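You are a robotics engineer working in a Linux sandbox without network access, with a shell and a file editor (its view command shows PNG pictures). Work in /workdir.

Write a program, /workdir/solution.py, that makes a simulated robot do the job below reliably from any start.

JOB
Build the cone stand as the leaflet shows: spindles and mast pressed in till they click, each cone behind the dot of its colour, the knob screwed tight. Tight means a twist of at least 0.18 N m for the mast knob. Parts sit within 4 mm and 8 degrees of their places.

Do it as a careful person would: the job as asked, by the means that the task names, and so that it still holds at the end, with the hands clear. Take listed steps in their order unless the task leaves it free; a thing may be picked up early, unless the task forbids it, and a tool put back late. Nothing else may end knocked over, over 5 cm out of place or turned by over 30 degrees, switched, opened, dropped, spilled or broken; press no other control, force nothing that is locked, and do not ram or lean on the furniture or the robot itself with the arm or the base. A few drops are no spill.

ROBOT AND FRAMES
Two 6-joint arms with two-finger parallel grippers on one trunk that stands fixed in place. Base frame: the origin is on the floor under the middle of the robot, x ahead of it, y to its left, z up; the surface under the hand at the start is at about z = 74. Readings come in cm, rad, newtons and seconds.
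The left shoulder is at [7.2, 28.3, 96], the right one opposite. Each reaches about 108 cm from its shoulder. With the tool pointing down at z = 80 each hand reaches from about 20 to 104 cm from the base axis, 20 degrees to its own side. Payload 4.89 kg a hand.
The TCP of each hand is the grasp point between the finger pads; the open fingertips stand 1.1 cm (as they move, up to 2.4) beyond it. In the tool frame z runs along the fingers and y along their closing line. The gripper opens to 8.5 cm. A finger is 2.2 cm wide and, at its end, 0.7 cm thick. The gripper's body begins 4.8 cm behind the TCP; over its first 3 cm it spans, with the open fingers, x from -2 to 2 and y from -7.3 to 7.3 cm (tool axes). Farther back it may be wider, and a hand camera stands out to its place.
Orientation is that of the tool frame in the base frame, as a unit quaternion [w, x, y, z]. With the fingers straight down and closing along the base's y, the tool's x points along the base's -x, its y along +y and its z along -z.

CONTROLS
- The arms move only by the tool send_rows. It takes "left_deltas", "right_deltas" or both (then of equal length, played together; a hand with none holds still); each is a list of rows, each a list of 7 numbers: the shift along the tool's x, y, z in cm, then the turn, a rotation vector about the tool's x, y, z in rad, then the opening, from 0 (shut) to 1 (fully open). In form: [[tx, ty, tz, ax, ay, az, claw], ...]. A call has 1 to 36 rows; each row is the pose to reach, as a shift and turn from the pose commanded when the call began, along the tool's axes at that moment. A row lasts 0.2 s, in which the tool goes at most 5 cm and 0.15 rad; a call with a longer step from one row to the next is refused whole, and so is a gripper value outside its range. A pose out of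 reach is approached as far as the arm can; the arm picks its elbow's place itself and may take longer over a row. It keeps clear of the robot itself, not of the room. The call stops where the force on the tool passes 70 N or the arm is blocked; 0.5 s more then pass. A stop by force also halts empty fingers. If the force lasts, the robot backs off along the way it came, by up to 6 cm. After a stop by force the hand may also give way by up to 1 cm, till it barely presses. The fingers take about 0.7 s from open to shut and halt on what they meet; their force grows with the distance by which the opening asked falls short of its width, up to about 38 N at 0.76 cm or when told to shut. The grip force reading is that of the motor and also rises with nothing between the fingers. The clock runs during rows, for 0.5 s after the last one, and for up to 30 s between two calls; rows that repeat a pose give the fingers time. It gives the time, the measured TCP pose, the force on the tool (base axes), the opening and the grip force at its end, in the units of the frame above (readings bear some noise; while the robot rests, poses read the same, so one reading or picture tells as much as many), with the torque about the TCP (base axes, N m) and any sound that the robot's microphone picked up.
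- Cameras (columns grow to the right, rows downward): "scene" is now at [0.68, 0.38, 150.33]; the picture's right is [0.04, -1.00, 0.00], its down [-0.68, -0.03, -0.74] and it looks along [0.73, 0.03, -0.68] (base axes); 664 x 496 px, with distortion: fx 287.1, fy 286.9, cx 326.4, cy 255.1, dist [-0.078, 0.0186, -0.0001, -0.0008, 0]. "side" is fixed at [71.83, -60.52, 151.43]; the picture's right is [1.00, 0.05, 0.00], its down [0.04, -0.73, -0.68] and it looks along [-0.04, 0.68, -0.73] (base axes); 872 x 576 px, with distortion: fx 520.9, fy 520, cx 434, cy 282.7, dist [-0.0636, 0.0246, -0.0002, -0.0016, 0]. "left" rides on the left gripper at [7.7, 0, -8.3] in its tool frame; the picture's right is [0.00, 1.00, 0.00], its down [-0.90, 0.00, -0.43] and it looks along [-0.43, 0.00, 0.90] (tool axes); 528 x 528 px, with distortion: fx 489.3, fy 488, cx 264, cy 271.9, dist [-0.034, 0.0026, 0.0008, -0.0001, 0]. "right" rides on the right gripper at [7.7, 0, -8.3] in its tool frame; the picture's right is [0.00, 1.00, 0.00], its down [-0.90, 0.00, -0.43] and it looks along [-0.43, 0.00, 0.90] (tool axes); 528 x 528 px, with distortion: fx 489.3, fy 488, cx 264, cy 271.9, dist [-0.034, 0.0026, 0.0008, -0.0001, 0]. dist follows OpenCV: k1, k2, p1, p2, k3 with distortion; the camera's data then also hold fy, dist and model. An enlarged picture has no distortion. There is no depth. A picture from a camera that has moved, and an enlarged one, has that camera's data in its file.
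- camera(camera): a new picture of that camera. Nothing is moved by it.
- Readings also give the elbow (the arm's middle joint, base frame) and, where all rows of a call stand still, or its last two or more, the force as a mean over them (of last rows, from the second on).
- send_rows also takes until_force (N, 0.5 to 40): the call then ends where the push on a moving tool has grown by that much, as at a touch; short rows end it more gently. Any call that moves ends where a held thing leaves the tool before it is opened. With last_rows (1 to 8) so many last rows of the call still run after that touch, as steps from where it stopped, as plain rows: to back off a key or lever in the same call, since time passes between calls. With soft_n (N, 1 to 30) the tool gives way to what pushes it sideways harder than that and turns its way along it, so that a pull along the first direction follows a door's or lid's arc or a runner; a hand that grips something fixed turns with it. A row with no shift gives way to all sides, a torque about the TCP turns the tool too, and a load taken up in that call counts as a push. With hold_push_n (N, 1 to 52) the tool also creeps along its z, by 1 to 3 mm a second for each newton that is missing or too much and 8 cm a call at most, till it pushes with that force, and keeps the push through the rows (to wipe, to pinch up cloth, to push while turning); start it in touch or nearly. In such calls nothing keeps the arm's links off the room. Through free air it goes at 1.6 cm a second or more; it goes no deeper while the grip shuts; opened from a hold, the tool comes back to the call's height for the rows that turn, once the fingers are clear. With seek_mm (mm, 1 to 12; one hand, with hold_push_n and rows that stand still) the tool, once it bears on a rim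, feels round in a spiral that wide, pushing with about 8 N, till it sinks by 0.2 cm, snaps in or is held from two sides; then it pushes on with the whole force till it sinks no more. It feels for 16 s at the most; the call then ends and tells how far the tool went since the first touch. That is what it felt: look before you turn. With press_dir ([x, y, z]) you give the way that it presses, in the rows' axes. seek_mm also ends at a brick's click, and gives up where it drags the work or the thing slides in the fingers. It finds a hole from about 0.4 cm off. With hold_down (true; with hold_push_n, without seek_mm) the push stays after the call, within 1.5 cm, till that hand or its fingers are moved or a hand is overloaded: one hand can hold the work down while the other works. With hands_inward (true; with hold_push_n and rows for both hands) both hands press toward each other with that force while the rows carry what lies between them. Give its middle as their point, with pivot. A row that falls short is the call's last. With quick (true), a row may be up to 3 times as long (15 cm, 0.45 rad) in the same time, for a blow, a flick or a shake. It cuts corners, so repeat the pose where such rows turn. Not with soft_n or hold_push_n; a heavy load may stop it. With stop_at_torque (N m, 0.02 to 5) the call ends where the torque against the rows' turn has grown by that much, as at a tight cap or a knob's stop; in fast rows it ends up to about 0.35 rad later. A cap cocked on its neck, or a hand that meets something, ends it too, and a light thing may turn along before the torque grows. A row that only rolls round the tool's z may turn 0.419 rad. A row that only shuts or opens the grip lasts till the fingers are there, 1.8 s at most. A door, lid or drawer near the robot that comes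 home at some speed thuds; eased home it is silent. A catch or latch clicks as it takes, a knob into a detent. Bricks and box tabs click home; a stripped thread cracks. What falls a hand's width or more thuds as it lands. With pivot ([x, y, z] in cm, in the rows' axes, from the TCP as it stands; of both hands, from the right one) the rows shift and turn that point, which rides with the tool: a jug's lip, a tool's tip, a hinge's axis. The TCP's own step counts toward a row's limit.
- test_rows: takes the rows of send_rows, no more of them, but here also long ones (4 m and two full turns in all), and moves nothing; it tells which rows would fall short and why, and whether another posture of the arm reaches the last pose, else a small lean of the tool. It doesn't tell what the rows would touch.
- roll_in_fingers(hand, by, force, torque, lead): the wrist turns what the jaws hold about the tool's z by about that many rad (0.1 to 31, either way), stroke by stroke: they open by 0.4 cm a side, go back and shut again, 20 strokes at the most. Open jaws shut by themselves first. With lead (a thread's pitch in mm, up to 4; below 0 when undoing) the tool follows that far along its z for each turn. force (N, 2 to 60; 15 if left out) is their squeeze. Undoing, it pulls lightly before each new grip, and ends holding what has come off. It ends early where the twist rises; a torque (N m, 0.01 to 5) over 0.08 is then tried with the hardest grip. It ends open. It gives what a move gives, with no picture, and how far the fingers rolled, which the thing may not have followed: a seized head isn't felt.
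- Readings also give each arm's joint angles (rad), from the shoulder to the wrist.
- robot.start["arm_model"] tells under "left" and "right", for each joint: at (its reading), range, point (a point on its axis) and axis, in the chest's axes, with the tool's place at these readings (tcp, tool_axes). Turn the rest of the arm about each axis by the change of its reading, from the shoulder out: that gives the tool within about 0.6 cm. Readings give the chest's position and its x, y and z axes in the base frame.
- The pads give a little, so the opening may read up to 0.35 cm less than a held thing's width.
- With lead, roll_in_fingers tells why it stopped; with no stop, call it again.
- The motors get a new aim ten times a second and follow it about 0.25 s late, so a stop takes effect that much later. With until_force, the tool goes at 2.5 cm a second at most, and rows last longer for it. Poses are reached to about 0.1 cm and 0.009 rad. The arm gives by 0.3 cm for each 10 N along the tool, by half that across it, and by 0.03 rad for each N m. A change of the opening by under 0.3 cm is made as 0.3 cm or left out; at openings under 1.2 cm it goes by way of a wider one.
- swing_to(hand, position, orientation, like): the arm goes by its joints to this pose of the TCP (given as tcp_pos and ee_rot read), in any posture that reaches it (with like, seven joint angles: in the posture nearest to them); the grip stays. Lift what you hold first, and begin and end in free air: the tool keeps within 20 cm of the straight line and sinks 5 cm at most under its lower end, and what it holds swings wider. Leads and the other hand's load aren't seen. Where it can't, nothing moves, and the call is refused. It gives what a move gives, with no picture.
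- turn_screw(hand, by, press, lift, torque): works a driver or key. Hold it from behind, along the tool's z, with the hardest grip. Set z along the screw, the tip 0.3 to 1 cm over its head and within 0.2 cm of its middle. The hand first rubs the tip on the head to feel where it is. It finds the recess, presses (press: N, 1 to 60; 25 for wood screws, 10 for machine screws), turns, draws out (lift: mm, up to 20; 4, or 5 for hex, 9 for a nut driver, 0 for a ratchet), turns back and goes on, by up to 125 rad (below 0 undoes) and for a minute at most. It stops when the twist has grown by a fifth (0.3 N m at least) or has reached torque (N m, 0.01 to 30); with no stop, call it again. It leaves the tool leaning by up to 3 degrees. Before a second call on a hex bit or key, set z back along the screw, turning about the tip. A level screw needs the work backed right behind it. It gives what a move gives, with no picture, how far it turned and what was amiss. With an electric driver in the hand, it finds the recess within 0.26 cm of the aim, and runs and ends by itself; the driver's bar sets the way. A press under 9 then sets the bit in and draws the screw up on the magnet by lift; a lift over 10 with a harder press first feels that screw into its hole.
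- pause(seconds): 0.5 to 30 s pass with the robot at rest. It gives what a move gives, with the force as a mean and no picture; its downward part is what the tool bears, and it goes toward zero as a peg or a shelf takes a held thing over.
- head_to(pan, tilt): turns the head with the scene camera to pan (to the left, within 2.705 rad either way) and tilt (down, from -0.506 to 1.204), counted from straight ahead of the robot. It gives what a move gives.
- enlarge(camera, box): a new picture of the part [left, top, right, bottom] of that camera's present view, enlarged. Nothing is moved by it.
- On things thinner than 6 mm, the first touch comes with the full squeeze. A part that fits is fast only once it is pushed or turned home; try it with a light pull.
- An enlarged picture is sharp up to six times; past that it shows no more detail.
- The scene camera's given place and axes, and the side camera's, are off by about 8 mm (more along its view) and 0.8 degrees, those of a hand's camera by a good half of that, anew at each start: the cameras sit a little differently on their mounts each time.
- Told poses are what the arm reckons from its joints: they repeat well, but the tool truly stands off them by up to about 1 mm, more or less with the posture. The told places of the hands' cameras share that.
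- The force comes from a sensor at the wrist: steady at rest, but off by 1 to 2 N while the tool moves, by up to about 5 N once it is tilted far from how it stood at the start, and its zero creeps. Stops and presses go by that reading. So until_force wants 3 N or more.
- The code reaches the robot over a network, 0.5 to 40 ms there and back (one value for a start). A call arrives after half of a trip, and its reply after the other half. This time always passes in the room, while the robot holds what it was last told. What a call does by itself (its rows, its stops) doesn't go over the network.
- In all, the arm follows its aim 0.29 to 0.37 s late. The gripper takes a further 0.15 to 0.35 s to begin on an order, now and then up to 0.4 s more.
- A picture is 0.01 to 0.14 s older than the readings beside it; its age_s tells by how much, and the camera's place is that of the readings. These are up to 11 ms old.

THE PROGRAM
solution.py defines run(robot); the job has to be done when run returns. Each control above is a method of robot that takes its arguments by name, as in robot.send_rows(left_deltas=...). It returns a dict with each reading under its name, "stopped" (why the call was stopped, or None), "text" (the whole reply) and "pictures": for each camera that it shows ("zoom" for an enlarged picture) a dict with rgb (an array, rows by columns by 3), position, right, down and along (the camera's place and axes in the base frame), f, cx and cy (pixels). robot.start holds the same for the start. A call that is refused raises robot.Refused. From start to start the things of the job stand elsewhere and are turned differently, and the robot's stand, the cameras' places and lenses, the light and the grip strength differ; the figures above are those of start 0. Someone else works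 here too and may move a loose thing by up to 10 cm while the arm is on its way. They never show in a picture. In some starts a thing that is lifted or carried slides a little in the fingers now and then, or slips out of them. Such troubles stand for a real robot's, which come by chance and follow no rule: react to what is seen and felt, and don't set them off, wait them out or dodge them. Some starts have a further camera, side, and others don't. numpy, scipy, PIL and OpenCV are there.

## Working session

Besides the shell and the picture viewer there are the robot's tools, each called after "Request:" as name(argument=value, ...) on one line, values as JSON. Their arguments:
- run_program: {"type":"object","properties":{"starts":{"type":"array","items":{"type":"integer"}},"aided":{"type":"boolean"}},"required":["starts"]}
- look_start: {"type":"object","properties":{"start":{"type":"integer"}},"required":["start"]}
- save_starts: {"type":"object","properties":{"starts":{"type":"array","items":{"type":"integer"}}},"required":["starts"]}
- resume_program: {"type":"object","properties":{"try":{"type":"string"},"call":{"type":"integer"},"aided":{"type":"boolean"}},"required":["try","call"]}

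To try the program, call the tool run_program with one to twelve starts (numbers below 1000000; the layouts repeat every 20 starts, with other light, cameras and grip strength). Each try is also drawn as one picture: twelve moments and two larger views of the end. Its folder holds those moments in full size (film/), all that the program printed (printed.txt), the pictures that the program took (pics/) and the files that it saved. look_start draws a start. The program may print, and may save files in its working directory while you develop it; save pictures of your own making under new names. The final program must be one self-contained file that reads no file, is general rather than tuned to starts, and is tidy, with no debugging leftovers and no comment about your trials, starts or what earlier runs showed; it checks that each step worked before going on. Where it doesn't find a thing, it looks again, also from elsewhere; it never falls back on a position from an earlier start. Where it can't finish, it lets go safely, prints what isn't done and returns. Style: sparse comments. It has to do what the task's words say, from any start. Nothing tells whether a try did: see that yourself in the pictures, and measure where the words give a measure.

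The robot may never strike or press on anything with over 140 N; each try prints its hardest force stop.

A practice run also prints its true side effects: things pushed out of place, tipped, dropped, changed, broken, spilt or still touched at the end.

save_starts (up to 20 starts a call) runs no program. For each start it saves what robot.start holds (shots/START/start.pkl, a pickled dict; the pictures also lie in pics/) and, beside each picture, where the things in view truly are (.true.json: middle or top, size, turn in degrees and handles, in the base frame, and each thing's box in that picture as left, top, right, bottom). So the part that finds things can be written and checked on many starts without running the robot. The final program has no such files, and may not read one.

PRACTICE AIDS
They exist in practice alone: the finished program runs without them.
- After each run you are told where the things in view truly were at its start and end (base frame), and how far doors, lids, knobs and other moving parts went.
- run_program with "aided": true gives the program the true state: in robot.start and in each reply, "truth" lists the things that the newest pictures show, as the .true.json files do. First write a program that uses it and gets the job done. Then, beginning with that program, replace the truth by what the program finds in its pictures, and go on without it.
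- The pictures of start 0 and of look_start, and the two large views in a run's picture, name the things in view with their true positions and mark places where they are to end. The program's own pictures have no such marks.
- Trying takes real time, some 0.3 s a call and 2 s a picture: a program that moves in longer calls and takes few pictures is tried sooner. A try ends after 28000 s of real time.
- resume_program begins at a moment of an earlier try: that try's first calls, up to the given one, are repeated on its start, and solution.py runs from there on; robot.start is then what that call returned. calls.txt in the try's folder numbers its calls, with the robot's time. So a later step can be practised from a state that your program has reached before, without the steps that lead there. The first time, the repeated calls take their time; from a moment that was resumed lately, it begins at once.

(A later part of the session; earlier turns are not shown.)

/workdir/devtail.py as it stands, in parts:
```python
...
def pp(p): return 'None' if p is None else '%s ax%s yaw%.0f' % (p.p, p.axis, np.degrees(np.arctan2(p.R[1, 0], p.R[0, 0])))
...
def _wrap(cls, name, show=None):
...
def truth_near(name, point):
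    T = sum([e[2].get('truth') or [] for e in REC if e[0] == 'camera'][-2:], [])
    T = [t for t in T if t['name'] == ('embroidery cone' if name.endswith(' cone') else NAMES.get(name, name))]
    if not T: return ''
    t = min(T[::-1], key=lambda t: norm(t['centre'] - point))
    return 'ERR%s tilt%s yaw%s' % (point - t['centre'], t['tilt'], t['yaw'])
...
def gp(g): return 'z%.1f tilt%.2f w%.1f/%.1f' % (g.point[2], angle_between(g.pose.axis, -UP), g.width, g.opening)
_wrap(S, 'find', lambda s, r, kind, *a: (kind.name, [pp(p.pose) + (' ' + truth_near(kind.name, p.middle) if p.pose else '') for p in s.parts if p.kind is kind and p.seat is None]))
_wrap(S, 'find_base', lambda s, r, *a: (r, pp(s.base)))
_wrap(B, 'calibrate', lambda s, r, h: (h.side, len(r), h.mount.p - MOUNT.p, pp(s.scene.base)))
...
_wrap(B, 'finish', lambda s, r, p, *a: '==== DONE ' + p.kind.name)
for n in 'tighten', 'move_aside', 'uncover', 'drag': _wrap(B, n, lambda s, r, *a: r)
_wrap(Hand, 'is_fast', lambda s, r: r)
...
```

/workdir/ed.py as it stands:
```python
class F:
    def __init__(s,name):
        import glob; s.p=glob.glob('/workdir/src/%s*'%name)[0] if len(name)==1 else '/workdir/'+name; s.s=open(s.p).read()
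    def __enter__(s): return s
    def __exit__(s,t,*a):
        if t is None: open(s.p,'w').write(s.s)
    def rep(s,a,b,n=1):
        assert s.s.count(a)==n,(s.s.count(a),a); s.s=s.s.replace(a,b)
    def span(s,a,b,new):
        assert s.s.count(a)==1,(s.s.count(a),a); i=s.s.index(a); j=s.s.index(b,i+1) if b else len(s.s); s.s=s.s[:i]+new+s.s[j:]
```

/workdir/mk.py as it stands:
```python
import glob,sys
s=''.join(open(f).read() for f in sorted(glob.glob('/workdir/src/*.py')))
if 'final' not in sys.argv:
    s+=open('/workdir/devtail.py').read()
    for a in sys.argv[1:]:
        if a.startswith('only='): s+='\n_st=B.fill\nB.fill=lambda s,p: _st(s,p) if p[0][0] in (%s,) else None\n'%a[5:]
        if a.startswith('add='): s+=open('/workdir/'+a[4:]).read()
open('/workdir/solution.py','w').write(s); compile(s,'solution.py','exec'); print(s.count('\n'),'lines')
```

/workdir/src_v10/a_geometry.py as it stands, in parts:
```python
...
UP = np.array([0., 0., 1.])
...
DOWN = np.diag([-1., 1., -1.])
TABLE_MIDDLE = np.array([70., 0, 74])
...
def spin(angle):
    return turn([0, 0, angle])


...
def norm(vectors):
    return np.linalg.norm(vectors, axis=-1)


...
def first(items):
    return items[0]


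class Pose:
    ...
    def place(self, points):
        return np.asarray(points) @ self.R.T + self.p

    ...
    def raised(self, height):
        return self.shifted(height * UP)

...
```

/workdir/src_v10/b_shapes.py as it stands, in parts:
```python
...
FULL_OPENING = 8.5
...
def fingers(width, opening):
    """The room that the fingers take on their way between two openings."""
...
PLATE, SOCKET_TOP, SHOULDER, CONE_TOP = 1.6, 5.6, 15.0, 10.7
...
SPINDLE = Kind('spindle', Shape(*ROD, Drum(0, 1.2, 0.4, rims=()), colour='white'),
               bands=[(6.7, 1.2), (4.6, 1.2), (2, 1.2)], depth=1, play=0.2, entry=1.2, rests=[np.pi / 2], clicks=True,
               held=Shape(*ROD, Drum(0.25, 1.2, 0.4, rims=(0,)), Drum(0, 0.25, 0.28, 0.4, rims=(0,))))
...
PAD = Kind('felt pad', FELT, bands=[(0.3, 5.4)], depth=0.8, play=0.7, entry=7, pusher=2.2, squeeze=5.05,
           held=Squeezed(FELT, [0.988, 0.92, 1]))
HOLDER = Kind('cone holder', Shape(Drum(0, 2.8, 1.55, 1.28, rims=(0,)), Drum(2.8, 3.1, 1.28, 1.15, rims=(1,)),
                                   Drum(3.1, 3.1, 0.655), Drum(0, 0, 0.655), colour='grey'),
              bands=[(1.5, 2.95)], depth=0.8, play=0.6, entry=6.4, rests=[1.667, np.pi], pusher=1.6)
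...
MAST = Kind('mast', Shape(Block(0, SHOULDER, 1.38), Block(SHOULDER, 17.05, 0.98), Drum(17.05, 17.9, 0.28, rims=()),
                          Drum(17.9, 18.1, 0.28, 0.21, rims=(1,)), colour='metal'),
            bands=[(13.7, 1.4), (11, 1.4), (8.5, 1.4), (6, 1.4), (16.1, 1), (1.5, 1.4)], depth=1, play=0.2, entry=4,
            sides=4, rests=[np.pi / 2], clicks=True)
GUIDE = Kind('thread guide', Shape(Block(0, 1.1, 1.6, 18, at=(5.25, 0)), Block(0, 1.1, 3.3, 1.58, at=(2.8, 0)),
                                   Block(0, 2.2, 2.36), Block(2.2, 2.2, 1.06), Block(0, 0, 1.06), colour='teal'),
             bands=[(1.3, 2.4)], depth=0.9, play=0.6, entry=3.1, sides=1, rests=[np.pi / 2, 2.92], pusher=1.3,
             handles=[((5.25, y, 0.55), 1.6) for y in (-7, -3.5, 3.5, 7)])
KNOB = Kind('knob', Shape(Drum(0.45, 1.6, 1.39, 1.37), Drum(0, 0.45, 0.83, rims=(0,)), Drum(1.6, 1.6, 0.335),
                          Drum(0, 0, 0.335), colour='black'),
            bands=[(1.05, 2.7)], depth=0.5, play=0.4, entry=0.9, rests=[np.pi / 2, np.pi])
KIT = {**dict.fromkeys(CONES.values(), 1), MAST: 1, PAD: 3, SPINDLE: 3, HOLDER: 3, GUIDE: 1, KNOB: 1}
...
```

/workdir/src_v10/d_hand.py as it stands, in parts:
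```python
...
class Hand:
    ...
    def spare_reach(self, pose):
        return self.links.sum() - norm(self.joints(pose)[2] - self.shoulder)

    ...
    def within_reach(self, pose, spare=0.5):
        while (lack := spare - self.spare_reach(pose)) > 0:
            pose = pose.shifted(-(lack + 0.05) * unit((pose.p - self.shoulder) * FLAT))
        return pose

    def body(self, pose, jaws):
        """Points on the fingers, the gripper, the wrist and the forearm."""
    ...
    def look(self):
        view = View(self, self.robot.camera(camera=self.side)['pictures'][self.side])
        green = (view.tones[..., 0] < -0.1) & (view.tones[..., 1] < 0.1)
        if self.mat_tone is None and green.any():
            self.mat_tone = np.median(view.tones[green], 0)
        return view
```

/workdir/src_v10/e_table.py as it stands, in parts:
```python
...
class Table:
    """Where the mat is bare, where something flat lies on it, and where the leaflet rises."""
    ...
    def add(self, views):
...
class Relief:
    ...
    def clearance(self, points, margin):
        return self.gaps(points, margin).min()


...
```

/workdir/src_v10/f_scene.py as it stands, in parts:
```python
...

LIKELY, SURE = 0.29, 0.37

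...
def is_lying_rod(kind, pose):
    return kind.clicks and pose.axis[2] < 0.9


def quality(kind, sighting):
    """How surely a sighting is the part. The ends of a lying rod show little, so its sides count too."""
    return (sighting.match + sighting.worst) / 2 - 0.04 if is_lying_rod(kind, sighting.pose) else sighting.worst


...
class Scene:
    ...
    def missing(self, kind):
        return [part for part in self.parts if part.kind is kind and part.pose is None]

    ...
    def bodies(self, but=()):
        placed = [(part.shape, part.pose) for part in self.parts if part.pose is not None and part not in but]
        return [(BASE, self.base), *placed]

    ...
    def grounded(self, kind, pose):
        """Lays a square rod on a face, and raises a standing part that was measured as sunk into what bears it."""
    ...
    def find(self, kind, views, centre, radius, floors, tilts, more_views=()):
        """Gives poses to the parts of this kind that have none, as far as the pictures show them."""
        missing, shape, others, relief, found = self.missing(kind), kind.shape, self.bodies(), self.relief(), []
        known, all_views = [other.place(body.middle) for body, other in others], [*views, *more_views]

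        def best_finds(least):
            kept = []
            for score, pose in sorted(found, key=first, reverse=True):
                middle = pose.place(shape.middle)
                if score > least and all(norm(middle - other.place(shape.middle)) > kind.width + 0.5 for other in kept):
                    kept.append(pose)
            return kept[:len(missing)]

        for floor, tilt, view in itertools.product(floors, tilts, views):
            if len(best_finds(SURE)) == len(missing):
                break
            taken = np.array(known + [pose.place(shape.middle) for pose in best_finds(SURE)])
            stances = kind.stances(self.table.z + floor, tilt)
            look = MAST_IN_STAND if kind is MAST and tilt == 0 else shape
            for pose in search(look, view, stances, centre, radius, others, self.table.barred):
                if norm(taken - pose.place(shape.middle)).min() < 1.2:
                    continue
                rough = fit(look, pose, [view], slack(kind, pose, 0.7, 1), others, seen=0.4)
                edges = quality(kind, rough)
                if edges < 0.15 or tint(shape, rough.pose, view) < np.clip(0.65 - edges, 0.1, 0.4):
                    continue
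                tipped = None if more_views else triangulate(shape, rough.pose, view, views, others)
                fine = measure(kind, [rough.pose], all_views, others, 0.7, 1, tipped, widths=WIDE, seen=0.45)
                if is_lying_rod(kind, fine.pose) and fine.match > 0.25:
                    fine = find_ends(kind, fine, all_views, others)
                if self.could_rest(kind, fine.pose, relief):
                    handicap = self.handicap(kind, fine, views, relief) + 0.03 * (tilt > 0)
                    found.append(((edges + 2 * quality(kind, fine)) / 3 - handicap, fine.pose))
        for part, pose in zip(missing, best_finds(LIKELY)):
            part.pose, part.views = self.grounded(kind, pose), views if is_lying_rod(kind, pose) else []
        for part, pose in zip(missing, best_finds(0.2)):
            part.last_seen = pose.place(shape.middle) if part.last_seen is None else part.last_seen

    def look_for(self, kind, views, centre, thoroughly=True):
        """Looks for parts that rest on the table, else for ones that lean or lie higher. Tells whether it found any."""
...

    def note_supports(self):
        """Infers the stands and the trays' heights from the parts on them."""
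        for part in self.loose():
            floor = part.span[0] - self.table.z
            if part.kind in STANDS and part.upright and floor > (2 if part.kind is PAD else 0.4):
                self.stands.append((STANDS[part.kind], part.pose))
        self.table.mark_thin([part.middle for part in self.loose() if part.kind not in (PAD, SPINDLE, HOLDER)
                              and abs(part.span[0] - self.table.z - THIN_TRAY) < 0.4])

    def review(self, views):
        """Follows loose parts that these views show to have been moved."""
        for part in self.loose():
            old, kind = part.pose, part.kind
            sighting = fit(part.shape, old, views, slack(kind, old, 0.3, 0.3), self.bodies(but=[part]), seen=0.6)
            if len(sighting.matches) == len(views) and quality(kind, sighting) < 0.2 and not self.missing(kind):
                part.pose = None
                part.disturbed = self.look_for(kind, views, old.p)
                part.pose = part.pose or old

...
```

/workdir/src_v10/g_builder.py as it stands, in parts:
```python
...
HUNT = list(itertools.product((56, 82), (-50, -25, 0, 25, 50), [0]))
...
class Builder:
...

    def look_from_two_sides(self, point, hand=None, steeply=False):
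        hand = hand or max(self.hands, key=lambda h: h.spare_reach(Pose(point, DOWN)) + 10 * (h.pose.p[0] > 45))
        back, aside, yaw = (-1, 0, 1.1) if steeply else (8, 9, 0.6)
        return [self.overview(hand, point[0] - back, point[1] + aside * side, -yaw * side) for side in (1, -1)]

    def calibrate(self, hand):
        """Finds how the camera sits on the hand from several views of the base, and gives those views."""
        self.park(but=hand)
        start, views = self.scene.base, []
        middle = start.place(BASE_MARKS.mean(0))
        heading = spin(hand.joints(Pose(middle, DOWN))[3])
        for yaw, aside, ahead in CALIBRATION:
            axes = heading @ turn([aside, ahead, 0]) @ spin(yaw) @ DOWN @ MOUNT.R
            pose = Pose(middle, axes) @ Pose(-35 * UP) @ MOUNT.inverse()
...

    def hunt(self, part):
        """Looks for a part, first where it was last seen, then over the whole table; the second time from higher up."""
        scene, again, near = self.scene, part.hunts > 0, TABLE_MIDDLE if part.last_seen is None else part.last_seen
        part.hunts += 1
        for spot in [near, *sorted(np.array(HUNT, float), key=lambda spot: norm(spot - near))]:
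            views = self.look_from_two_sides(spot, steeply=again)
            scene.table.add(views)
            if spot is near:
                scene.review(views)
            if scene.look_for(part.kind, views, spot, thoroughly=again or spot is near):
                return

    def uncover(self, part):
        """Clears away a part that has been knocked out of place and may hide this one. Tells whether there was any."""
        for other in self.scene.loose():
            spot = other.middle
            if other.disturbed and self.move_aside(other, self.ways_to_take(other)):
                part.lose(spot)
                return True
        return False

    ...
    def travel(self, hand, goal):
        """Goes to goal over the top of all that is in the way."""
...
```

```bash
cd /workdir && cat > /tmp/e2.py <<'E'
from ed import F
with F('f') as f:
    f.rep("LIKELY, SURE = 0.29, 0.37", "FAINT, LIKELY, SURE = 0.17, 0.29, 0.37")
    f.rep('''def quality(kind, sighting):''', '''def scopes(kind):
    """The radius, heights and tilts to look for a part at: resting on the table, then leaning or lying higher."""
    floors = [0.6, CONE_TOP, PLATE + SHOULDER] if kind in (MAST, GUIDE, KNOB) else [0.6, 4]
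    return (22, [0.6, PLATE], [0, *kind.rests]), (16, floors, [0, *kind.rests, 0.4, 0.8, 1.2, 1.5])


def quality(kind, sighting):''')
    f.span('''        """Gives poses to the parts of this kind that have none''', '''            stances = kind.stances''',
'''        """Where the pictures may show a part of this kind that has no pose: scores and poses, the best first."""
        shape, others, relief, found = kind.shape, self.bodies(), self.relief(), []
        known, all_views = [other.place(body.middle) for body, other in others], [*views, *more_views]

        def best_finds(least):
            kept, middles = [], []
            for score, pose in sorted(found, key=first, reverse=True):
                middle = pose.place(shape.middle)
                if score > least and all(norm(middle - other) > kind.width + 0.5 for other in middles):
                    kept.append((score, pose))
                    middles.append(middle)
            return kept

        for floor, tilt, view in itertools.product(floors, tilts, views):
            if len(best_finds(SURE)) >= len(self.missing(kind)):
                break
            taken = np.array(known + [pose.place(shape.middle) for _, pose in best_finds(SURE)])
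''')
    f.span('''        for part, pose in zip(missing, best_finds(LIKELY)):''', '''    def note_supports''',
'''        return best_finds(FAINT)

    def adopt(self, kind, finds, views):
        """Gives the likely finds to the parts that have no pose. Tells whether there were any."""
        for part, (score, pose) in zip(self.missing(kind), finds):
            if score > LIKELY:
                part.pose, part.views = self.grounded(kind, pose), views if is_lying_rod(kind, pose) else []
            elif part.last_seen is None:
                part.last_seen = pose.place(kind.shape.middle)
        return any(score > LIKELY for score, _ in finds)

    def take_stock(self, views, close_views):
        self.table = Table(views + close_views, self.base)
        for kind in KIT:
            ordered = views[::-1] if kind in (PAD, SPINDLE, HOLDER) else views
            floor, tilts = 1.7 if kind is PAD else 0.6, [0] if kind is MAST else [0, *kind.rests]
            self.adopt(kind, self.find(kind, ordered, TABLE_MIDDLE, 60, [floor], tilts, close_views), ordered)

''')
    f.rep('''                part.disturbed = self.look_for(kind, views, old.p)
''', '''                part.disturbed = any(self.adopt(kind, self.find(kind, views, old.p, *scope), views)
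                                     for scope in scopes(kind))
''')
with F('g') as f:
    f.span('''    def look_from_two_sides(''', '''        back, aside, yaw''', '''    def handiest(self, point):
        return max(self.hands, key=lambda hand: hand.spare_reach(Pose(point, DOWN)) + 10 * (hand.pose.p[0] > 45))

    def look_from_two_sides(self, point, hand=None, steeply=False):
        hand = hand or self.handiest(point)
''')
    f.rep('''    def calibrate(self, hand):''', '''    def look_closely(self, point, radius):
        hand, relief, views = self.handiest(point), self.scene.relief(), []
        hand.opening, jaws = FULL_OPENING, fingers(FULL_OPENING, FULL_OPENING)
        for yaw in -1.1, 1.1:
            pose = hand.within_reach(Pose(point + max(10 + radius, 14) * UP, spin(yaw) @ DOWN))
            while pose.p[2] < self.high and relief.clearance(hand.body(pose, jaws), 1.5) < 2:
                pose = hand.within_reach(pose.raised(1.5))
            self.travel(hand, pose)
            views.append(hand.look())
        return views

    def calibrate(self, hand):''')
    f.span('''    def hunt(self, part):''', '''    def uncover''', '''    def inspect(self, kind, finds, floors, tilts, inspected):
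        """Takes a close look at finds that are faint or of a lying rod. Tells whether it found the part there."""
        for score, pose in finds[:2]:
            spot = pose.place(kind.shape.middle)
            if score > LIKELY and not is_lying_rod(kind, pose):
                break
            if all(norm(spot - other) > 3 for other in inspected):
                inspected.append(spot)
                views = self.look_closely(spot, kind.shape.radius)
                if self.scene.adopt(kind, self.scene.find(kind, views, spot, 4, floors, tilts), views):
                    return True
        return False

    def hunt(self, part):
        """Looks for a part, first where it was last seen, then over the whole table; the second time from higher up."""
        scene, kind, again, inspected = self.scene, part.kind, part.hunts > 0, []
        near = TABLE_MIDDLE if part.last_seen is None else part.last_seen
        part.hunts += 1
        for spot in [near, *sorted(np.array(HUNT, float), key=lambda spot: norm(spot - near))]:
            views = self.look_from_two_sides(spot, steeply=again)
            scene.table.add(views)
            if spot is near:
                scene.review(views)
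            for radius, floors, tilts in scopes(kind)[:2 if again or spot is near else 1]:
                finds = scene.find(kind, views, spot, radius, floors, tilts)
                if self.inspect(kind, finds, floors, tilts, inspected) or scene.adopt(kind, finds, views):
                    return

''')
with F('devtail.py') as f:
    f.span("_wrap(S, 'find', ", "_wrap(S, 'find_base'", """_wrap(S, 'find', lambda s, r, kind, views, c, rad, *a: (kind.name, 'r%d' % rad, ['s%.2f ' % sc + pp(p) + ' ' + truth_near(kind.name, p.place(kind.shape.middle)) for sc, p in r[:3]]))
""")
    f.rep("for n in 'tighten', ", "for n in 'inspect', 'tighten', ")
E
PYTHONPATH=/workdir python3 /tmp/e2.py && cat > x_r.py <<'E'

RESUMES = ['038_start47']
MORE = 260
E
cat x_r.py x_res.py > x_all.py; python3 mk.py add=x_all.py; awk 'length>120' src/*.py
```

```text
1996 lines
```

Request:
resume_program(try="038_start47", call=107, aided=true)

```text
start 47: the program ran to its end; ended at 462 s after 82 calls; force stops 0; side effects: none; picture: runs/039_start47/film.png
truly, at the start (base frame, cm): cone stand base middle [69.8, -2.7, 76.8], turned -78.0 degrees; felt pad middle [58.3, 16.9, 76.8], turned -92.0 degrees; cone holder middle [64.2, 37.8, 75.5], turned 90.0 degrees; felt pad middle [66.8, 16.6, 76.8], turned -92.0 degrees; cone holder middle [67.0, 24.6, 77.2], turned -92.0 degrees; felt pad middle [75.3, 16.3, 76.8], turned -92.0 degrees; cone holder middle [50.3, 19.6, 75.5], turned 48.0 degrees; embroidery cone middle [69.9, -21.8, 79.0], turned -92.0 degrees; embroidery cone middle [78.7, -22.1, 79.0], turned -92.0 degrees; embroidery cone middle [61.1, -21.6, 79.0], turned -92.0 degrees; thread guide middle [69.5, -37.5, 75.9], turned -2.0 degrees; spindle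 middle [58.7, 30.6, 78.6], turned -92.0 degrees; spindle middle [67.2, 30.4, 78.6], turned -92.0 degrees; spindle middle [75.7, 30.1, 78.6], turned -92.0 degrees; square mast middle [79.7, -29.4, 83.8], turned -92.0 degrees; mast knob middle [60.7, -30.9, 75.6], turned -92.0 degrees
truly, at the end (base frame, cm): cone stand base middle [69.8, -2.7, 76.8], turned -78.0 degrees; felt pad middle [58.3, 16.9, 76.8], turned -92.0 degrees; cone holder middle [64.2, 37.8, 75.5], turned 90.0 degrees; felt pad middle [66.8, 16.6, 76.8], turned -93.0 degrees; cone holder middle [67.0, 24.6, 77.2], turned -92.0 degrees; felt pad middle [75.3, 16.3, 76.8], turned -92.0 degrees; cone holder middle [50.3, 19.6, 75.5], turned 48.0 degrees; embroidery cone middle [69.9, -21.8, 79.0], turned -92.0 degrees; embroidery cone middle [78.7, -22.1, 79.0], turned -92.0 degrees; embroidery cone middle [61.1, -21.6, 79.0], turned -92.0 degrees; thread guide middle [69.5, -37.5, 75.9], turned -2.0 degrees; spindle middle [70.0, -10.3, 78.5], turned -124.0 degrees; spindle middle [67.0, 4.3, 78.5], turned -17.0 degrees; spindle middle [68.5, -3.0, 78.5], turned -125.0 degrees; square mast middle [79.7, -29.4, 83.8], turned -92.0 degrees; mast knob middle [60.7, -30.9, 75.6], turned -92.0 degrees
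```

```bash
cd /workdir; ./lg 039_start47 'find |examine|!!|hunt|plan|DONE|inspect|take |real' 330 | head -30
```

```text
 0 0.0 find ('red cone', 'r60', ['s0.52 [ 69.91 -21.77 74.8 ] ax[0 0 1.] yaw-0 '])
 0 0.0 find ('yellow cone', 'r60', ['s0.52 [ 78.71 -21.98 74.78] ax[ 0. 0 1.] yaw-0 '])
 0 0.0 find ('blue cone', 'r60', ['s0.57 [ 61.08 -21.56 74.77] ax[ 0. 0 1.] yaw-0 '])
 0 0.0 find ('mast', 'r60', ['s0.54 [ 80.36 -29.33 73.99] ax[0 0 1.] yaw-1 '])
 0 0.0 find ('felt pad', 'r60', ['s0.61 [75.16 16.36 76.48] ax[0. 0. 1.] yaw-0 ', 's0.60 [66.66 16.61 76.48] ax[0. 0. 1.] yaw-0 ', 's0.51 [58.17 16.83 76.5 ] ax[0. 0. 1.] yaw-0 '])
 0 0.0 find ('spindle', 'r60', ['s0.53 [58.72 30.66 74.32] ax[ 0. 0 1.] yaw0 ', 's0.49 [75.68 30.12 74.39] ax[ 0. 0 1.] yaw0 ', 's0.47 [67.21 30.38 74.34] ax[ 0. 0 1.] yaw0 '])
 0 0.0 find ('cone holder', 'r60', ['s0.65 [66.92 24.57 75.75] ax[ 0. 0 1.] yaw0 ', 's0.54 [64.08 37.78 73.96] ax[ 0. 0 1.] yaw0 ', 's0.54 [50.19 19.55 74.03] ax[0. 0. 1.] yaw0 '])
 0 0.0 find ('thread guide', 'r60', ['s0.44 [ 69.55 -35.1 74.77] ax[0 0. 1.] yaw-91 ', 's0.17 [ 73.09 -35.22 74.61] ax[0 0. 1.] yaw-91 '])
 0 0.0 find ('knob', 'r60', ['s0.62 [ 60.6 -30.89 74.88] ax[ 0. 0 1.] yaw0 '])
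 4 303.4 find ('spindle', 'r22', ['s0.22 [67.12 13.3 75.79] ax[ 0.17 -0.99 0. ] yaw-80 ERR[ 0.1 -0.15 -0.41] tilt89 yaw-166.0'])
 8 331.9 find ('spindle', 'r4', ['s0.42 [66.98 13.45 76.19] ax[ 0.17 -0.99 0. ] yaw-80 ERR[-0.04 0.01 0. ] tilt89 yaw-166.0'])
 8 331.9 inspect True
 8 331.9 hunt ok
 8 331.9 ways_to_take ('spindle', 272, np.float64(2.0))
 8 331.9 plan spindle left z4.6 tilt0.94 w1.2/2.9 [67.88 8.1 77.34] ax[-0.1 0.58 -0.81] yaw100
 11 343.0 examine spindle [66.97 13.46 76.22] ax[ 0.17 -0.99 0. ] yaw-80 m[0.65 0.66] w[0.32 0.36] tint1.00 ERR[-0.05 0.02 0.02] tilt89 yaw-166.0
 13 347.1 examine spindle [66.97 13.46 76.23] ax[ 0.17 -0.99 0. ] yaw-80 m[0.68 0.69] w[0.44 0.46] tint1.00 ERR[-0.05 0.01 0.04] tilt89 yaw-166.0
 16 352.1 take hold [3.24 0. 4.8 ] ax[-0.81 0. -0.59] yaw180 w1.15
 44 401.0 finish ==== DONE spindle
 44 401.0 ways_to_take ('spindle', 18, np.float64(0.7))
 44 401.0 plan spindle left z6.7 tilt0.00 w1.2/2.9 [75.68 30.12 82.51] ax[0 0. -1.] yaw-180
 46 403.9 examine spindle [75.79 30.1 74.33] ax[ 0. 0 1.] yaw0 m[0.6 0.61] w[0.39 0.45] tint0.32 ERR[ 0.08 0 -0.17] tilt0 yaw-92.0
 48 406.6 examine spindle [75.76 30.11 74.41] ax[ 0. 0 1.] yaw0 m[0.63 0.63] w[0.46 0.5 ] tint0.31 ERR[ 0.05 0.01 -0.09] tilt0 yaw-92.0
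 51 412.2 take hold [-0.06 0 8.05] ax[ 0.01 0. -1. ] yaw180 w1.21
 63 431.0 finish ==== DONE spindle
 63 431.0 ways_to_take ('spindle', 28, np.float64(0.6))
 63 431.0 plan spindle left z6.7 tilt0.00 w1.2/2.9 [58.72 30.66 82.43] ax[0 0. -1.] yaw-180
 65 434.6 examine spindle [58.8 30.64 74.32] ax[ 0. 0 1.] yaw0 m[0.71 0.72] w[0.52 0.63] tint0.30 ERR[ 0.1 -0.06 -0.18] tilt0 yaw-92.0
 67 437.1 examine spindle [58.76 30.64 74.41] ax[ 0. 0 1.] yaw0 m[0.67 0.68] w[0.54 0.6 ] tint0.32 ERR[ 0.06 -0.06 -0.09] tilt0 yaw-92.0
 70 442.5 take hold [0.02 0. 8.12] ax[0 0. -1.] yaw180 w1.21
```

```bash
cd /workdir && awk '$1>=16 && $1<=44' runs/039_start47/log.txt | cut -c1-250; for s in 104 42 58; do ./lg 038_start$s 'DROP|!!|hunt|DONE|insert|take ' 130; echo; done
```

```text
 16 352.1   mv l 1 [0. 0. 0. 0. 0. 0. 0.] -> [67.87  8.08 78.2 ] F [4.2 1.2 1.4] Tz 0.3 w 1.15
 16 352.1 take hold [3.24 0.   4.8 ] ax[-0.81  0.   -0.59] yaw180 w1.15 (0.3s)
 17 353.9   mv l 6 [  7.48   0.05 -10.25   0.    -0.     0.     0.  ] -> [67.87  8.12 90.83] F [ 3.2  1.  -0.6] Tz 0.32 w 1.15
 18 358.9   mv l 22 [-2.48 -3.52 -1.9  -0.22 -1.3  -1.46  0.  ] -> [65.02  4.49 90.91] F [1.3 2.6 0.3] Tz -0.39 w 1.15
 19 360.6   mv l 5 [ 6.43 -0.06  4.61  0.   -0.    0.    0.  ] -> [64.88  4.42 82.99] F [1.3 2.1 0.3] Tz -0.33 w 1.15
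 20 360.6   cam left 6
 20 360.6 check_hold hold [ 3.24 -0.02  4.8 ] ax[-0.81  0.   -0.59] yaw-180 0.40/0.25 n16 first0.33 best0.33 ERR[-0.07  0.01  0.04] tilt1 yaw-17.0 (0.1s)
 20 360.6 track_base [69.82 -2.7  73.97] ax[0. 0. 1.] yaw-78 m[0.68] w[0.63] (0.0s)
 21 362.0   mv l 3 [ 0.92  0.04  0.75  0.   -0.    0.    0.  ] -> [64.91  4.4  81.85] F [1.4 2.4 0.4] Tz -0.38 w 1.15
 22 363.2   mv l 3 [0.04 0.09 0.03 0.   0.   0.   0.  ] -> [64.9   4.52 81.73] F [1.3 2.3 0.4] Tz -0.36 w 1.15
 23 365.5   mv l 10 [ 1.07 -0.    0.77  0.    0.    0.    0.  ] until_force=5 -> [64.93  4.52 80.86] F [1.1 2.4 0.2] Tz -0.38 w 1.15 stopped in row 9 (left hand): the force on the tool changed by as much as was asked; the commanded pose now lies on t
 24 366.7   mv l 3 [-0.9  -0.03 -0.36  0.    0.    0.    0.  ] -> [65.22  4.46 81.85] F [0.9 2.8 0.4] Tz -0.43 w 1.15
 25 368.9   mv l 11 [ 1.17 -0.    0.84  0.    0.    0.    0.  ] until_force=5 -> [65.21  4.49 81.05] F [1.6 2.2 1.7] Tz -0.37 w 1.15 stopped in row 9 (left hand): the force on the tool changed by as much as was asked; the commanded pose now lies on t
 26 370.2   mv l 3 [-0.29 -0.02 -0.88  0.    0.    0.    0.  ] -> [64.64  4.54 81.79] F [1.3 2.2 0.4] Tz -0.37 w 1.15
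 27 372.4   mv l 11 [ 1.12 -0.    0.81  0.    0.    0.    0.  ] until_force=5 -> [64.6   4.47 81.06] F [1.5 2.1 1. ] Tz -0.34 w 1.15 stopped in row 8 (left hand): the force on the tool changed by as much as was asked; the commanded pose now lies on t
 28 373.6   mv l 3 [-0.78  0.04 -0.18  0.    0.    0.    0.  ] -> [64.93  4.46 81.78] F [ 1.4  2.5 -0.1] Tz -0.38 w 1.15
 29 376.4   mv l 11 [ 1.11 -0.    0.8   0.    0.    0.    0.  ] until_force=5 -> [64.92  4.53 80.45] F [0.5 1.8 1.2] Tz -0.4 w 1.15
 30 378.1   mv l 6 [0.68 0.   0.49 0.   0.   0.   0.  ] until_force=5 -> [64.91  4.51 79.96] F [1.4 2.2 1.5] Tz -0.37 w 1.15 stopped in row 6 (left hand): the force on the tool changed by as much as was asked; the commanded pose now lies on the row's
 31 380.3   mv l 8 [0. 0. 0. 0. 0. 0. 0.] hold_push_n=16 -> [64.91  4.48 79.83] F [ 0.8  3.5 15.1] Tz -0.42 w 1.15 heard: snap
 31 380.3 insert True try0 left0.07 ['snap'] (0.1s)
 32 381.9   mv l 1 [0.   0.   0.   0.   0.   0.   0.34] -> [64.91  4.48 79.83] F [1.5 2.7 0.8] Tz -0.4 w 2.92
 33 383.6   mv l 5 [-6.82 -0.02 -4.74 -0.    0.   -0.    0.34] -> [65.03  4.46 87.44] F [1.4 2.6 0.1] Tz -0.4 w 2.92
 34 384.8   mv l 3 [-0.5   0.01 -0.5   0.   -0.01 -0.    0.34] -> [64.92  4.47 88.06] F [1.3 2.6 0. ] Tz -0.41 w 2.92
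 35 386.1   mv l 3 [-1.54 -0.   -1.08 -0.    0.    0.    0.  ] -> [64.92  4.48 90.  ] F [1.1 2.6 0.5] Tz -0.41 w 0.0
 36 389.2   mv l 12 [-1.09 -0.01  1.66  0.12  0.95  0.24  0.  ] -> [66.85  4.39 89.91] F [-0.1 -0.1  0.1] Tz 0.01 w 0.0
 37 390.4   mv l 3 [-0.06 -0.02  2.24 -0.    0.    0.    0.  ] -> [66.99  4.36 87.67] F [0.6 0.  0.1] Tz 0.01 w 0.0
 38 391.6   mv l 3 [ 0.08 -0.04  0.    0.    0.    0.    0.  ] -> [66.87  4.39 87.69] F [ 0.6 -0.4  0. ] Tz 0.02 w 0.0
 39 394.9   mv l 12 [0.01 0.   2.82 0.   0.   0.   0.  ] until_force=8 -> [66.84  4.37 85.  ] F [ 0.3 -0.1  3. ] Tz 0.01 w 0.0
 40 397.2   mv l 8 [0. 0. 0. 0. 0. 0. 0.] hold_push_n=32 -> [66.89  4.34 84.98] F [-5.1  3.5 31.2] Tz 0.0 w 0.0
 41 398.4   mv l 3 [-0.03 -0.   -3.2  -0.    0.   -0.    0.  ] -> [66.89  4.35 86.6 ] F [ 0.4 -0.6 -0.5] Tz 0.0 w 0.0
 42 399.6   mv l 3 [-0.01 -0.01 -1.58 -0.   -0.01  0.    0.  ] -> [66.87  4.35 88.16] F [ 0.7 -0.4 -0.2] Tz -0.01 w 0.0
 43 401.0   mv l 1 [0.   0.   0.   0.   0.   0.   0.44] -> [66.86  4.35 88.16] F [ 0.4 -0.9 -0.3] Tz 0.0 w 3.67
 43 401.0 push_home ok (0.2s)
 44 401.0   cam left 7
 44 401.0 track_base [69.82 -2.74 73.99] ax[0. 0. 1.] yaw-78 m[0.72] w[0.67] (0.0s)
 44 401.0 sits True m[0.73] w[0.68] off[ 0.1  -0.03 -0.12] (0.1s)
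 44 401.0 finish ==== DONE spindle (0.3s)
 44 401.0 ways_to_take ('spindle', 18, np.float64(0.7)) (0.2s)
 44 401.0 plan spindle left z6.7 tilt0.00 w1.2/2.9 [75.68 30.12 82.51] ax[-0.  0. -1.] yaw-180
 38 64.5 ways_to_take ('spindle', 26, np.float64(0.6))
 46 98.1 take hold [-0.03 0 8.12] ax[0 0. -1.] yaw180 w1.20
 54 112.6 insert True try0 left-0.12 ['snap']
 58 117.0 finish ==== DONE spindle
 58 117.0 ways_to_take ('spindle', 18, np.float64(0.7))
 64 126.9 take hold [ 0. 0 8.09] ax[0 0. -1.] yaw180 w1.20
 68 133.9 DROP spindle [70.48 4.24 85.51] ax[0. 0. 1.] yaw-15
 70 135.2 !! check_hold Trouble the spindle is no longer held
 76 143.2 hunt ok
 76 143.2 ways_to_take ('spindle', 74, np.float64(6.7))
 85 177.5 take hold [-3.63 0 4.08] ax[ 0.89 0. -0.46] yaw180 w1.16
 89 183.9 DROP spindle [69.27 2.13 86.65] ax[0.26 0.87 0.42] yaw-127
 91 185.1 !! check_hold Trouble the spindle is no longer held
 98 196.1 hunt ok
 98 196.1 ways_to_take ('spindle', 28, np.float64(1.5))
100 229.1 !! examine Trouble the spindle is not where it was
115 289.8 hunt ok
115 289.8 ways_to_take ('spindle', 28, np.float64(0.8))
118 312.0 !! examine Trouble the spindle is not where it was
171 503.2 hunt ok
171 503.2 ways_to_take ('spindle', 14, np.float64(0.8))
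179 540.3 take hold [-0.06 0 8.06] ax[0 0. -1.] yaw180 w1.20
188 556.5 insert True try0 left-0.07 ['snap']
192 560.8 finish ==== DONE spindle
197 569.5 hunt ok
197 569.5 ways_to_take ('spindle', 28, np.float64(0.7))
200 584.0 !! examine Trouble the spindle is not where it was
207 594.0 hunt ok
207 594.0 ways_to_take ('spindle', 14, np.float64(2.8))
209 609.3 !! examine Trouble the spindle is not where it was
224 678.3 hunt ok
224 678.3 ways_to_take ('spindle', 106, np.float64(3.9))
232 714.8 take hold [4.65 0. 1.77] ax[-1. 0. 0.] yaw0 w1.20
240 728.8 ways_to_take ('spindle', 247, np.float64(1.7))
250 751.9 take hold [3.33 0. 4.74] ax[-0.81 0. -0.59] yaw180 w1.16
258 768.4 insert True try0 left0.00 ['snap']
270 787.8 finish ==== DONE spindle

 37 64.5 ways_to_take ('spindle', 22, np.float64(0.7))
 45 96.4 take hold [0.03 0. 8.09] ax[0 0. -1.] yaw180 w1.20
 49 102.6 DROP spindle [72.4 8.67 85.46] ax[0 0 1.] yaw-11
 51 103.8 !! check_hold Trouble the spindle is no longer held
 57 112.1 hunt ok
 57 112.1 ways_to_take ('spindle', 4, np.float64(20.8))
 61 126.2 !! take Trouble there is no room to grip the spindle
 62 128.0 ways_to_take ('spindle', 0, [])
 62 128.0 ways_to_take ('spindle', 28, np.float64(0.6))
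 68 141.2 take hold [-0.04 0. 8.14] ax[0 0. -1.] yaw180 w1.20
 72 148.0 DROP spindle [71.48 1.31 85.53] ax[0. 0. 1.] yaw-15
 74 149.2 !! check_hold Trouble the spindle is no longer held
 80 157.3 hunt ok
 80 157.3 ways_to_take ('spindle', 303, np.float64(3.3))
 88 190.0 take hold [ 3.98 0 3.78] ax[-0.81 0. -0.59] yaw180 w1.16
 96 207.1 insert True try0 left0.05 ['snap']
109 233.6 finish ==== DONE spindle
109 233.6 ways_to_take ('spindle', 0, [])
109 233.6 ways_to_take ('spindle', 16, np.float64(0.8))
118 252.9 take hold [0.01 0. 8.13] ax[0 0. -1.] yaw180 w1.20
126 268.1 insert True try0 left0.00 ['snap']
130 272.4 finish ==== DONE spindle
130 272.4 ways_to_take ('spindle', 0, [])
130 272.4 ways_to_take ('spindle', 103, np.float64(4.7))
130 272.4 ways_to_take ('spindle', 43, np.float64(4.7))
130 272.4 ways_to_take ('spindle', 146, np.float64(4.8))
130 272.4 ways_to_take ('spindle', 98, np.float64(3.2))
130 272.4 ways_to_take ('spindle', 22, np.float64(17.5))
130 272.4 ways_to_take ('spindle', 114, np.float64(4.8))
130 272.4 ways_to_take ('spindle', 118, np.float64(2.4))
143 299.2 hunt ok
143 299.2 ways_to_take ('spindle', 0, [])
143 299.2 ways_to_take ('spindle', 136, np.float64(4.7))
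143 299.2 ways_to_take ('spindle', 50, np.float64(3.1))
143 299.2 ways_to_take ('spindle', 13, np.float64(13.1))
143 299.2 ways_to_take ('spindle', 81, np.float64(10.8))
143 299.2 ways_to_take ('spindle', 100, np.float64(11.3))
143 299.2 ways_to_take ('spindle', 149, np.float64(4.7))
143 299.2 ways_to_take ('spindle', 104, np.float64(3.1))
143 299.2 ways_to_take ('spindle', 0, [])
143 299.2 ways_to_take ('spindle', 53, np.float64(15.0))
143 299.2 ways_to_take ('spindle', 126, np.float64(4.7))
143 299.2 ways_to_take ('spindle', 135, np.float64(2.3))
143 299.2 ways_to_take ('spindle', 0, [])
143 299.2 ways_to_take ('spindle', 6, np.float64(14.9))
156 335.0 hunt ok
156 335.0 ways_to_take ('spindle', 0, [])
156 335.0 ways_to_take ('spindle', 141, np.float64(4.7))
156 335.0 ways_to_take ('spindle', 67, np.float64(3.2))
156 335.0 ways_to_take ('spindle', 52, np.float64(4.7))
156 335.0 ways_to_take ('spindle', 12, np.float64(16.3))
156 335.0 ways_to_take ('spindle', 52, np.float64(8.7))
156 335.0 ways_to_take ('spindle', 35, np.float64(12.2))
156 335.0 ways_to_take ('spindle', 69, np.float64(12.5))
156 335.0 ways_to_take ('spindle', 84, np.float64(11.3))
156 335.0 ways_to_take ('spindle', 142, np.float64(4.7))
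156 335.0 ways_to_take ('spindle', 97, np.float64(3.2))
156 335.0 ways_to_take ('spindle', 0, [])
156 335.0 ways_to_take ('spindle', 0, [])
156 335.0 ways_to_take ('spindle', 43, np.float64(17.5))
156 335.0 ways_to_take ('spindle', 116, np.float64(7.9))
156 335.0 ways_to_take ('spindle', 125, np.float64(2.4))
156 335.0 ways_to_take ('spindle', 10, np.float64(13.3))
170 375.2 hunt ok
170 375.2 ways_to_take ('spindle', 20, np.float64(20.2))
178 393.0 take hold [4.98 0. 5.97] ax[-0.81 0. -0.59] yaw180 w1.20
182 398.8 DROP spindle [71.29 10.03 89.67] ax[0.8 0.57 0.2 ] yaw14
184 400.1 !! check_hold Trouble the spindle is no longer held
190 410.2 hunt ok
190 410.2 ways_to_take ('spindle', 59, np.float64(6.0))
198 429.4 take hold [4.99 0. 5.97] ax[-0.81 0. -0.59] yaw180 w1.20
206 445.0 insert True try0 left0.02 ['snap']
219 471.4 finish ==== DONE spindle

 38 65.2 ways_to_take ('spindle', 18, np.float64(0.7))
 46 97.8 take hold [0. 0. 8.08] ax[0 0. -1.] yaw180 w1.21
 50 104.6 DROP spindle [68.31 9.02 85.42] ax[ 0. -0.01 1. ] yaw-23
 52 105.8 !! check_hold Trouble the spindle is no longer held
 58 114.6 hunt ok
 58 114.6 ways_to_take ('spindle', 258, np.float64(2.3))
 67 148.0 take hold [3.25 0. 4.75] ax[-0.81 0. -0.58] yaw180 w1.15
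 75 164.5 insert True try0 left0.07 ['snap']
 87 183.8 finish ==== DONE spindle
 87 183.8 ways_to_take ('spindle', 14, np.float64(0.7))
 94 195.0 take hold [ 0. 0 8.15] ax[-0.01 0. -1. ] yaw180 w1.21
 98 202.4 DROP spindle [67.25 1.63 85.6 ] ax[ 0.01 0 1. ] yaw-22
100 203.7 !! check_hold Trouble the spindle is no longer held
106 211.9 hunt ok
106 211.9 ways_to_take ('spindle', 28, np.float64(1.5))
108 246.1 !! examine Trouble the spindle is not where it was
115 255.9 hunt ok
115 255.9 ways_to_take ('spindle', 63, np.float64(5.4))
124 283.9 take hold [ 2.98 0 5. ] ax[-0.81 0. -0.59] yaw180 w1.15
128 290.5 DROP spindle [68.46 8.34 86.95] ax[ 0.14 -0.89 0.44] yaw-18
130 291.7 !! check_hold Trouble the spindle is no longer held
141 337.6 hunt ok
141 337.6 ways_to_take ('spindle', 27, np.float64(8.7))
149 363.0 take hold [4.59 0. 1.77] ax[-1. 0. -0.] yaw180 w1.21
157 377.1 ways_to_take ('spindle', 242, np.float64(1.6))
167 394.4 take hold [ 3.34 0 4.78] ax[-0.81 0. -0.59] yaw180 w1.21
176 411.7 insert True try0 left0.02 ['snap']
188 431.9 finish ==== DONE spindle
188 431.9 ways_to_take ('spindle', 22, np.float64(0.6))
194 442.5 take hold [ 0.01 0 8.08] ax[ 0. 0. -1.] yaw180 w1.21
202 457.7 insert True try0 left0.09 ['snap']
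206 462.1 finish ==== DONE spindle
```

```bash
cd /workdir && cat > /tmp/e3.py <<'E'
from ed import F
with F('g') as f:
    f.rep("Takes a close look at finds that are faint or of a lying rod.", "Takes a close look at finds that are unsure or of a rod.")
    f.rep("if score > LIKELY and not is_lying_rod(kind, pose):", "if score > SURE and not kind.clicks:")
E
PYTHONPATH=/workdir python3 /tmp/e3.py && cat > x_cfg.py <<'E'

CAP = 1500
SEED = 21
COUNTS = {'spindle': 1, 'cone holder': 1, 'mast': 2, 'thread guide': 1, 'knob': 1}
SKIP = []
E
cat x_cfg.py x_rep.py > x_all.py; python3 mk.py add=x_all.py; cp -r src src_v11
```

```text
1969 lines
```

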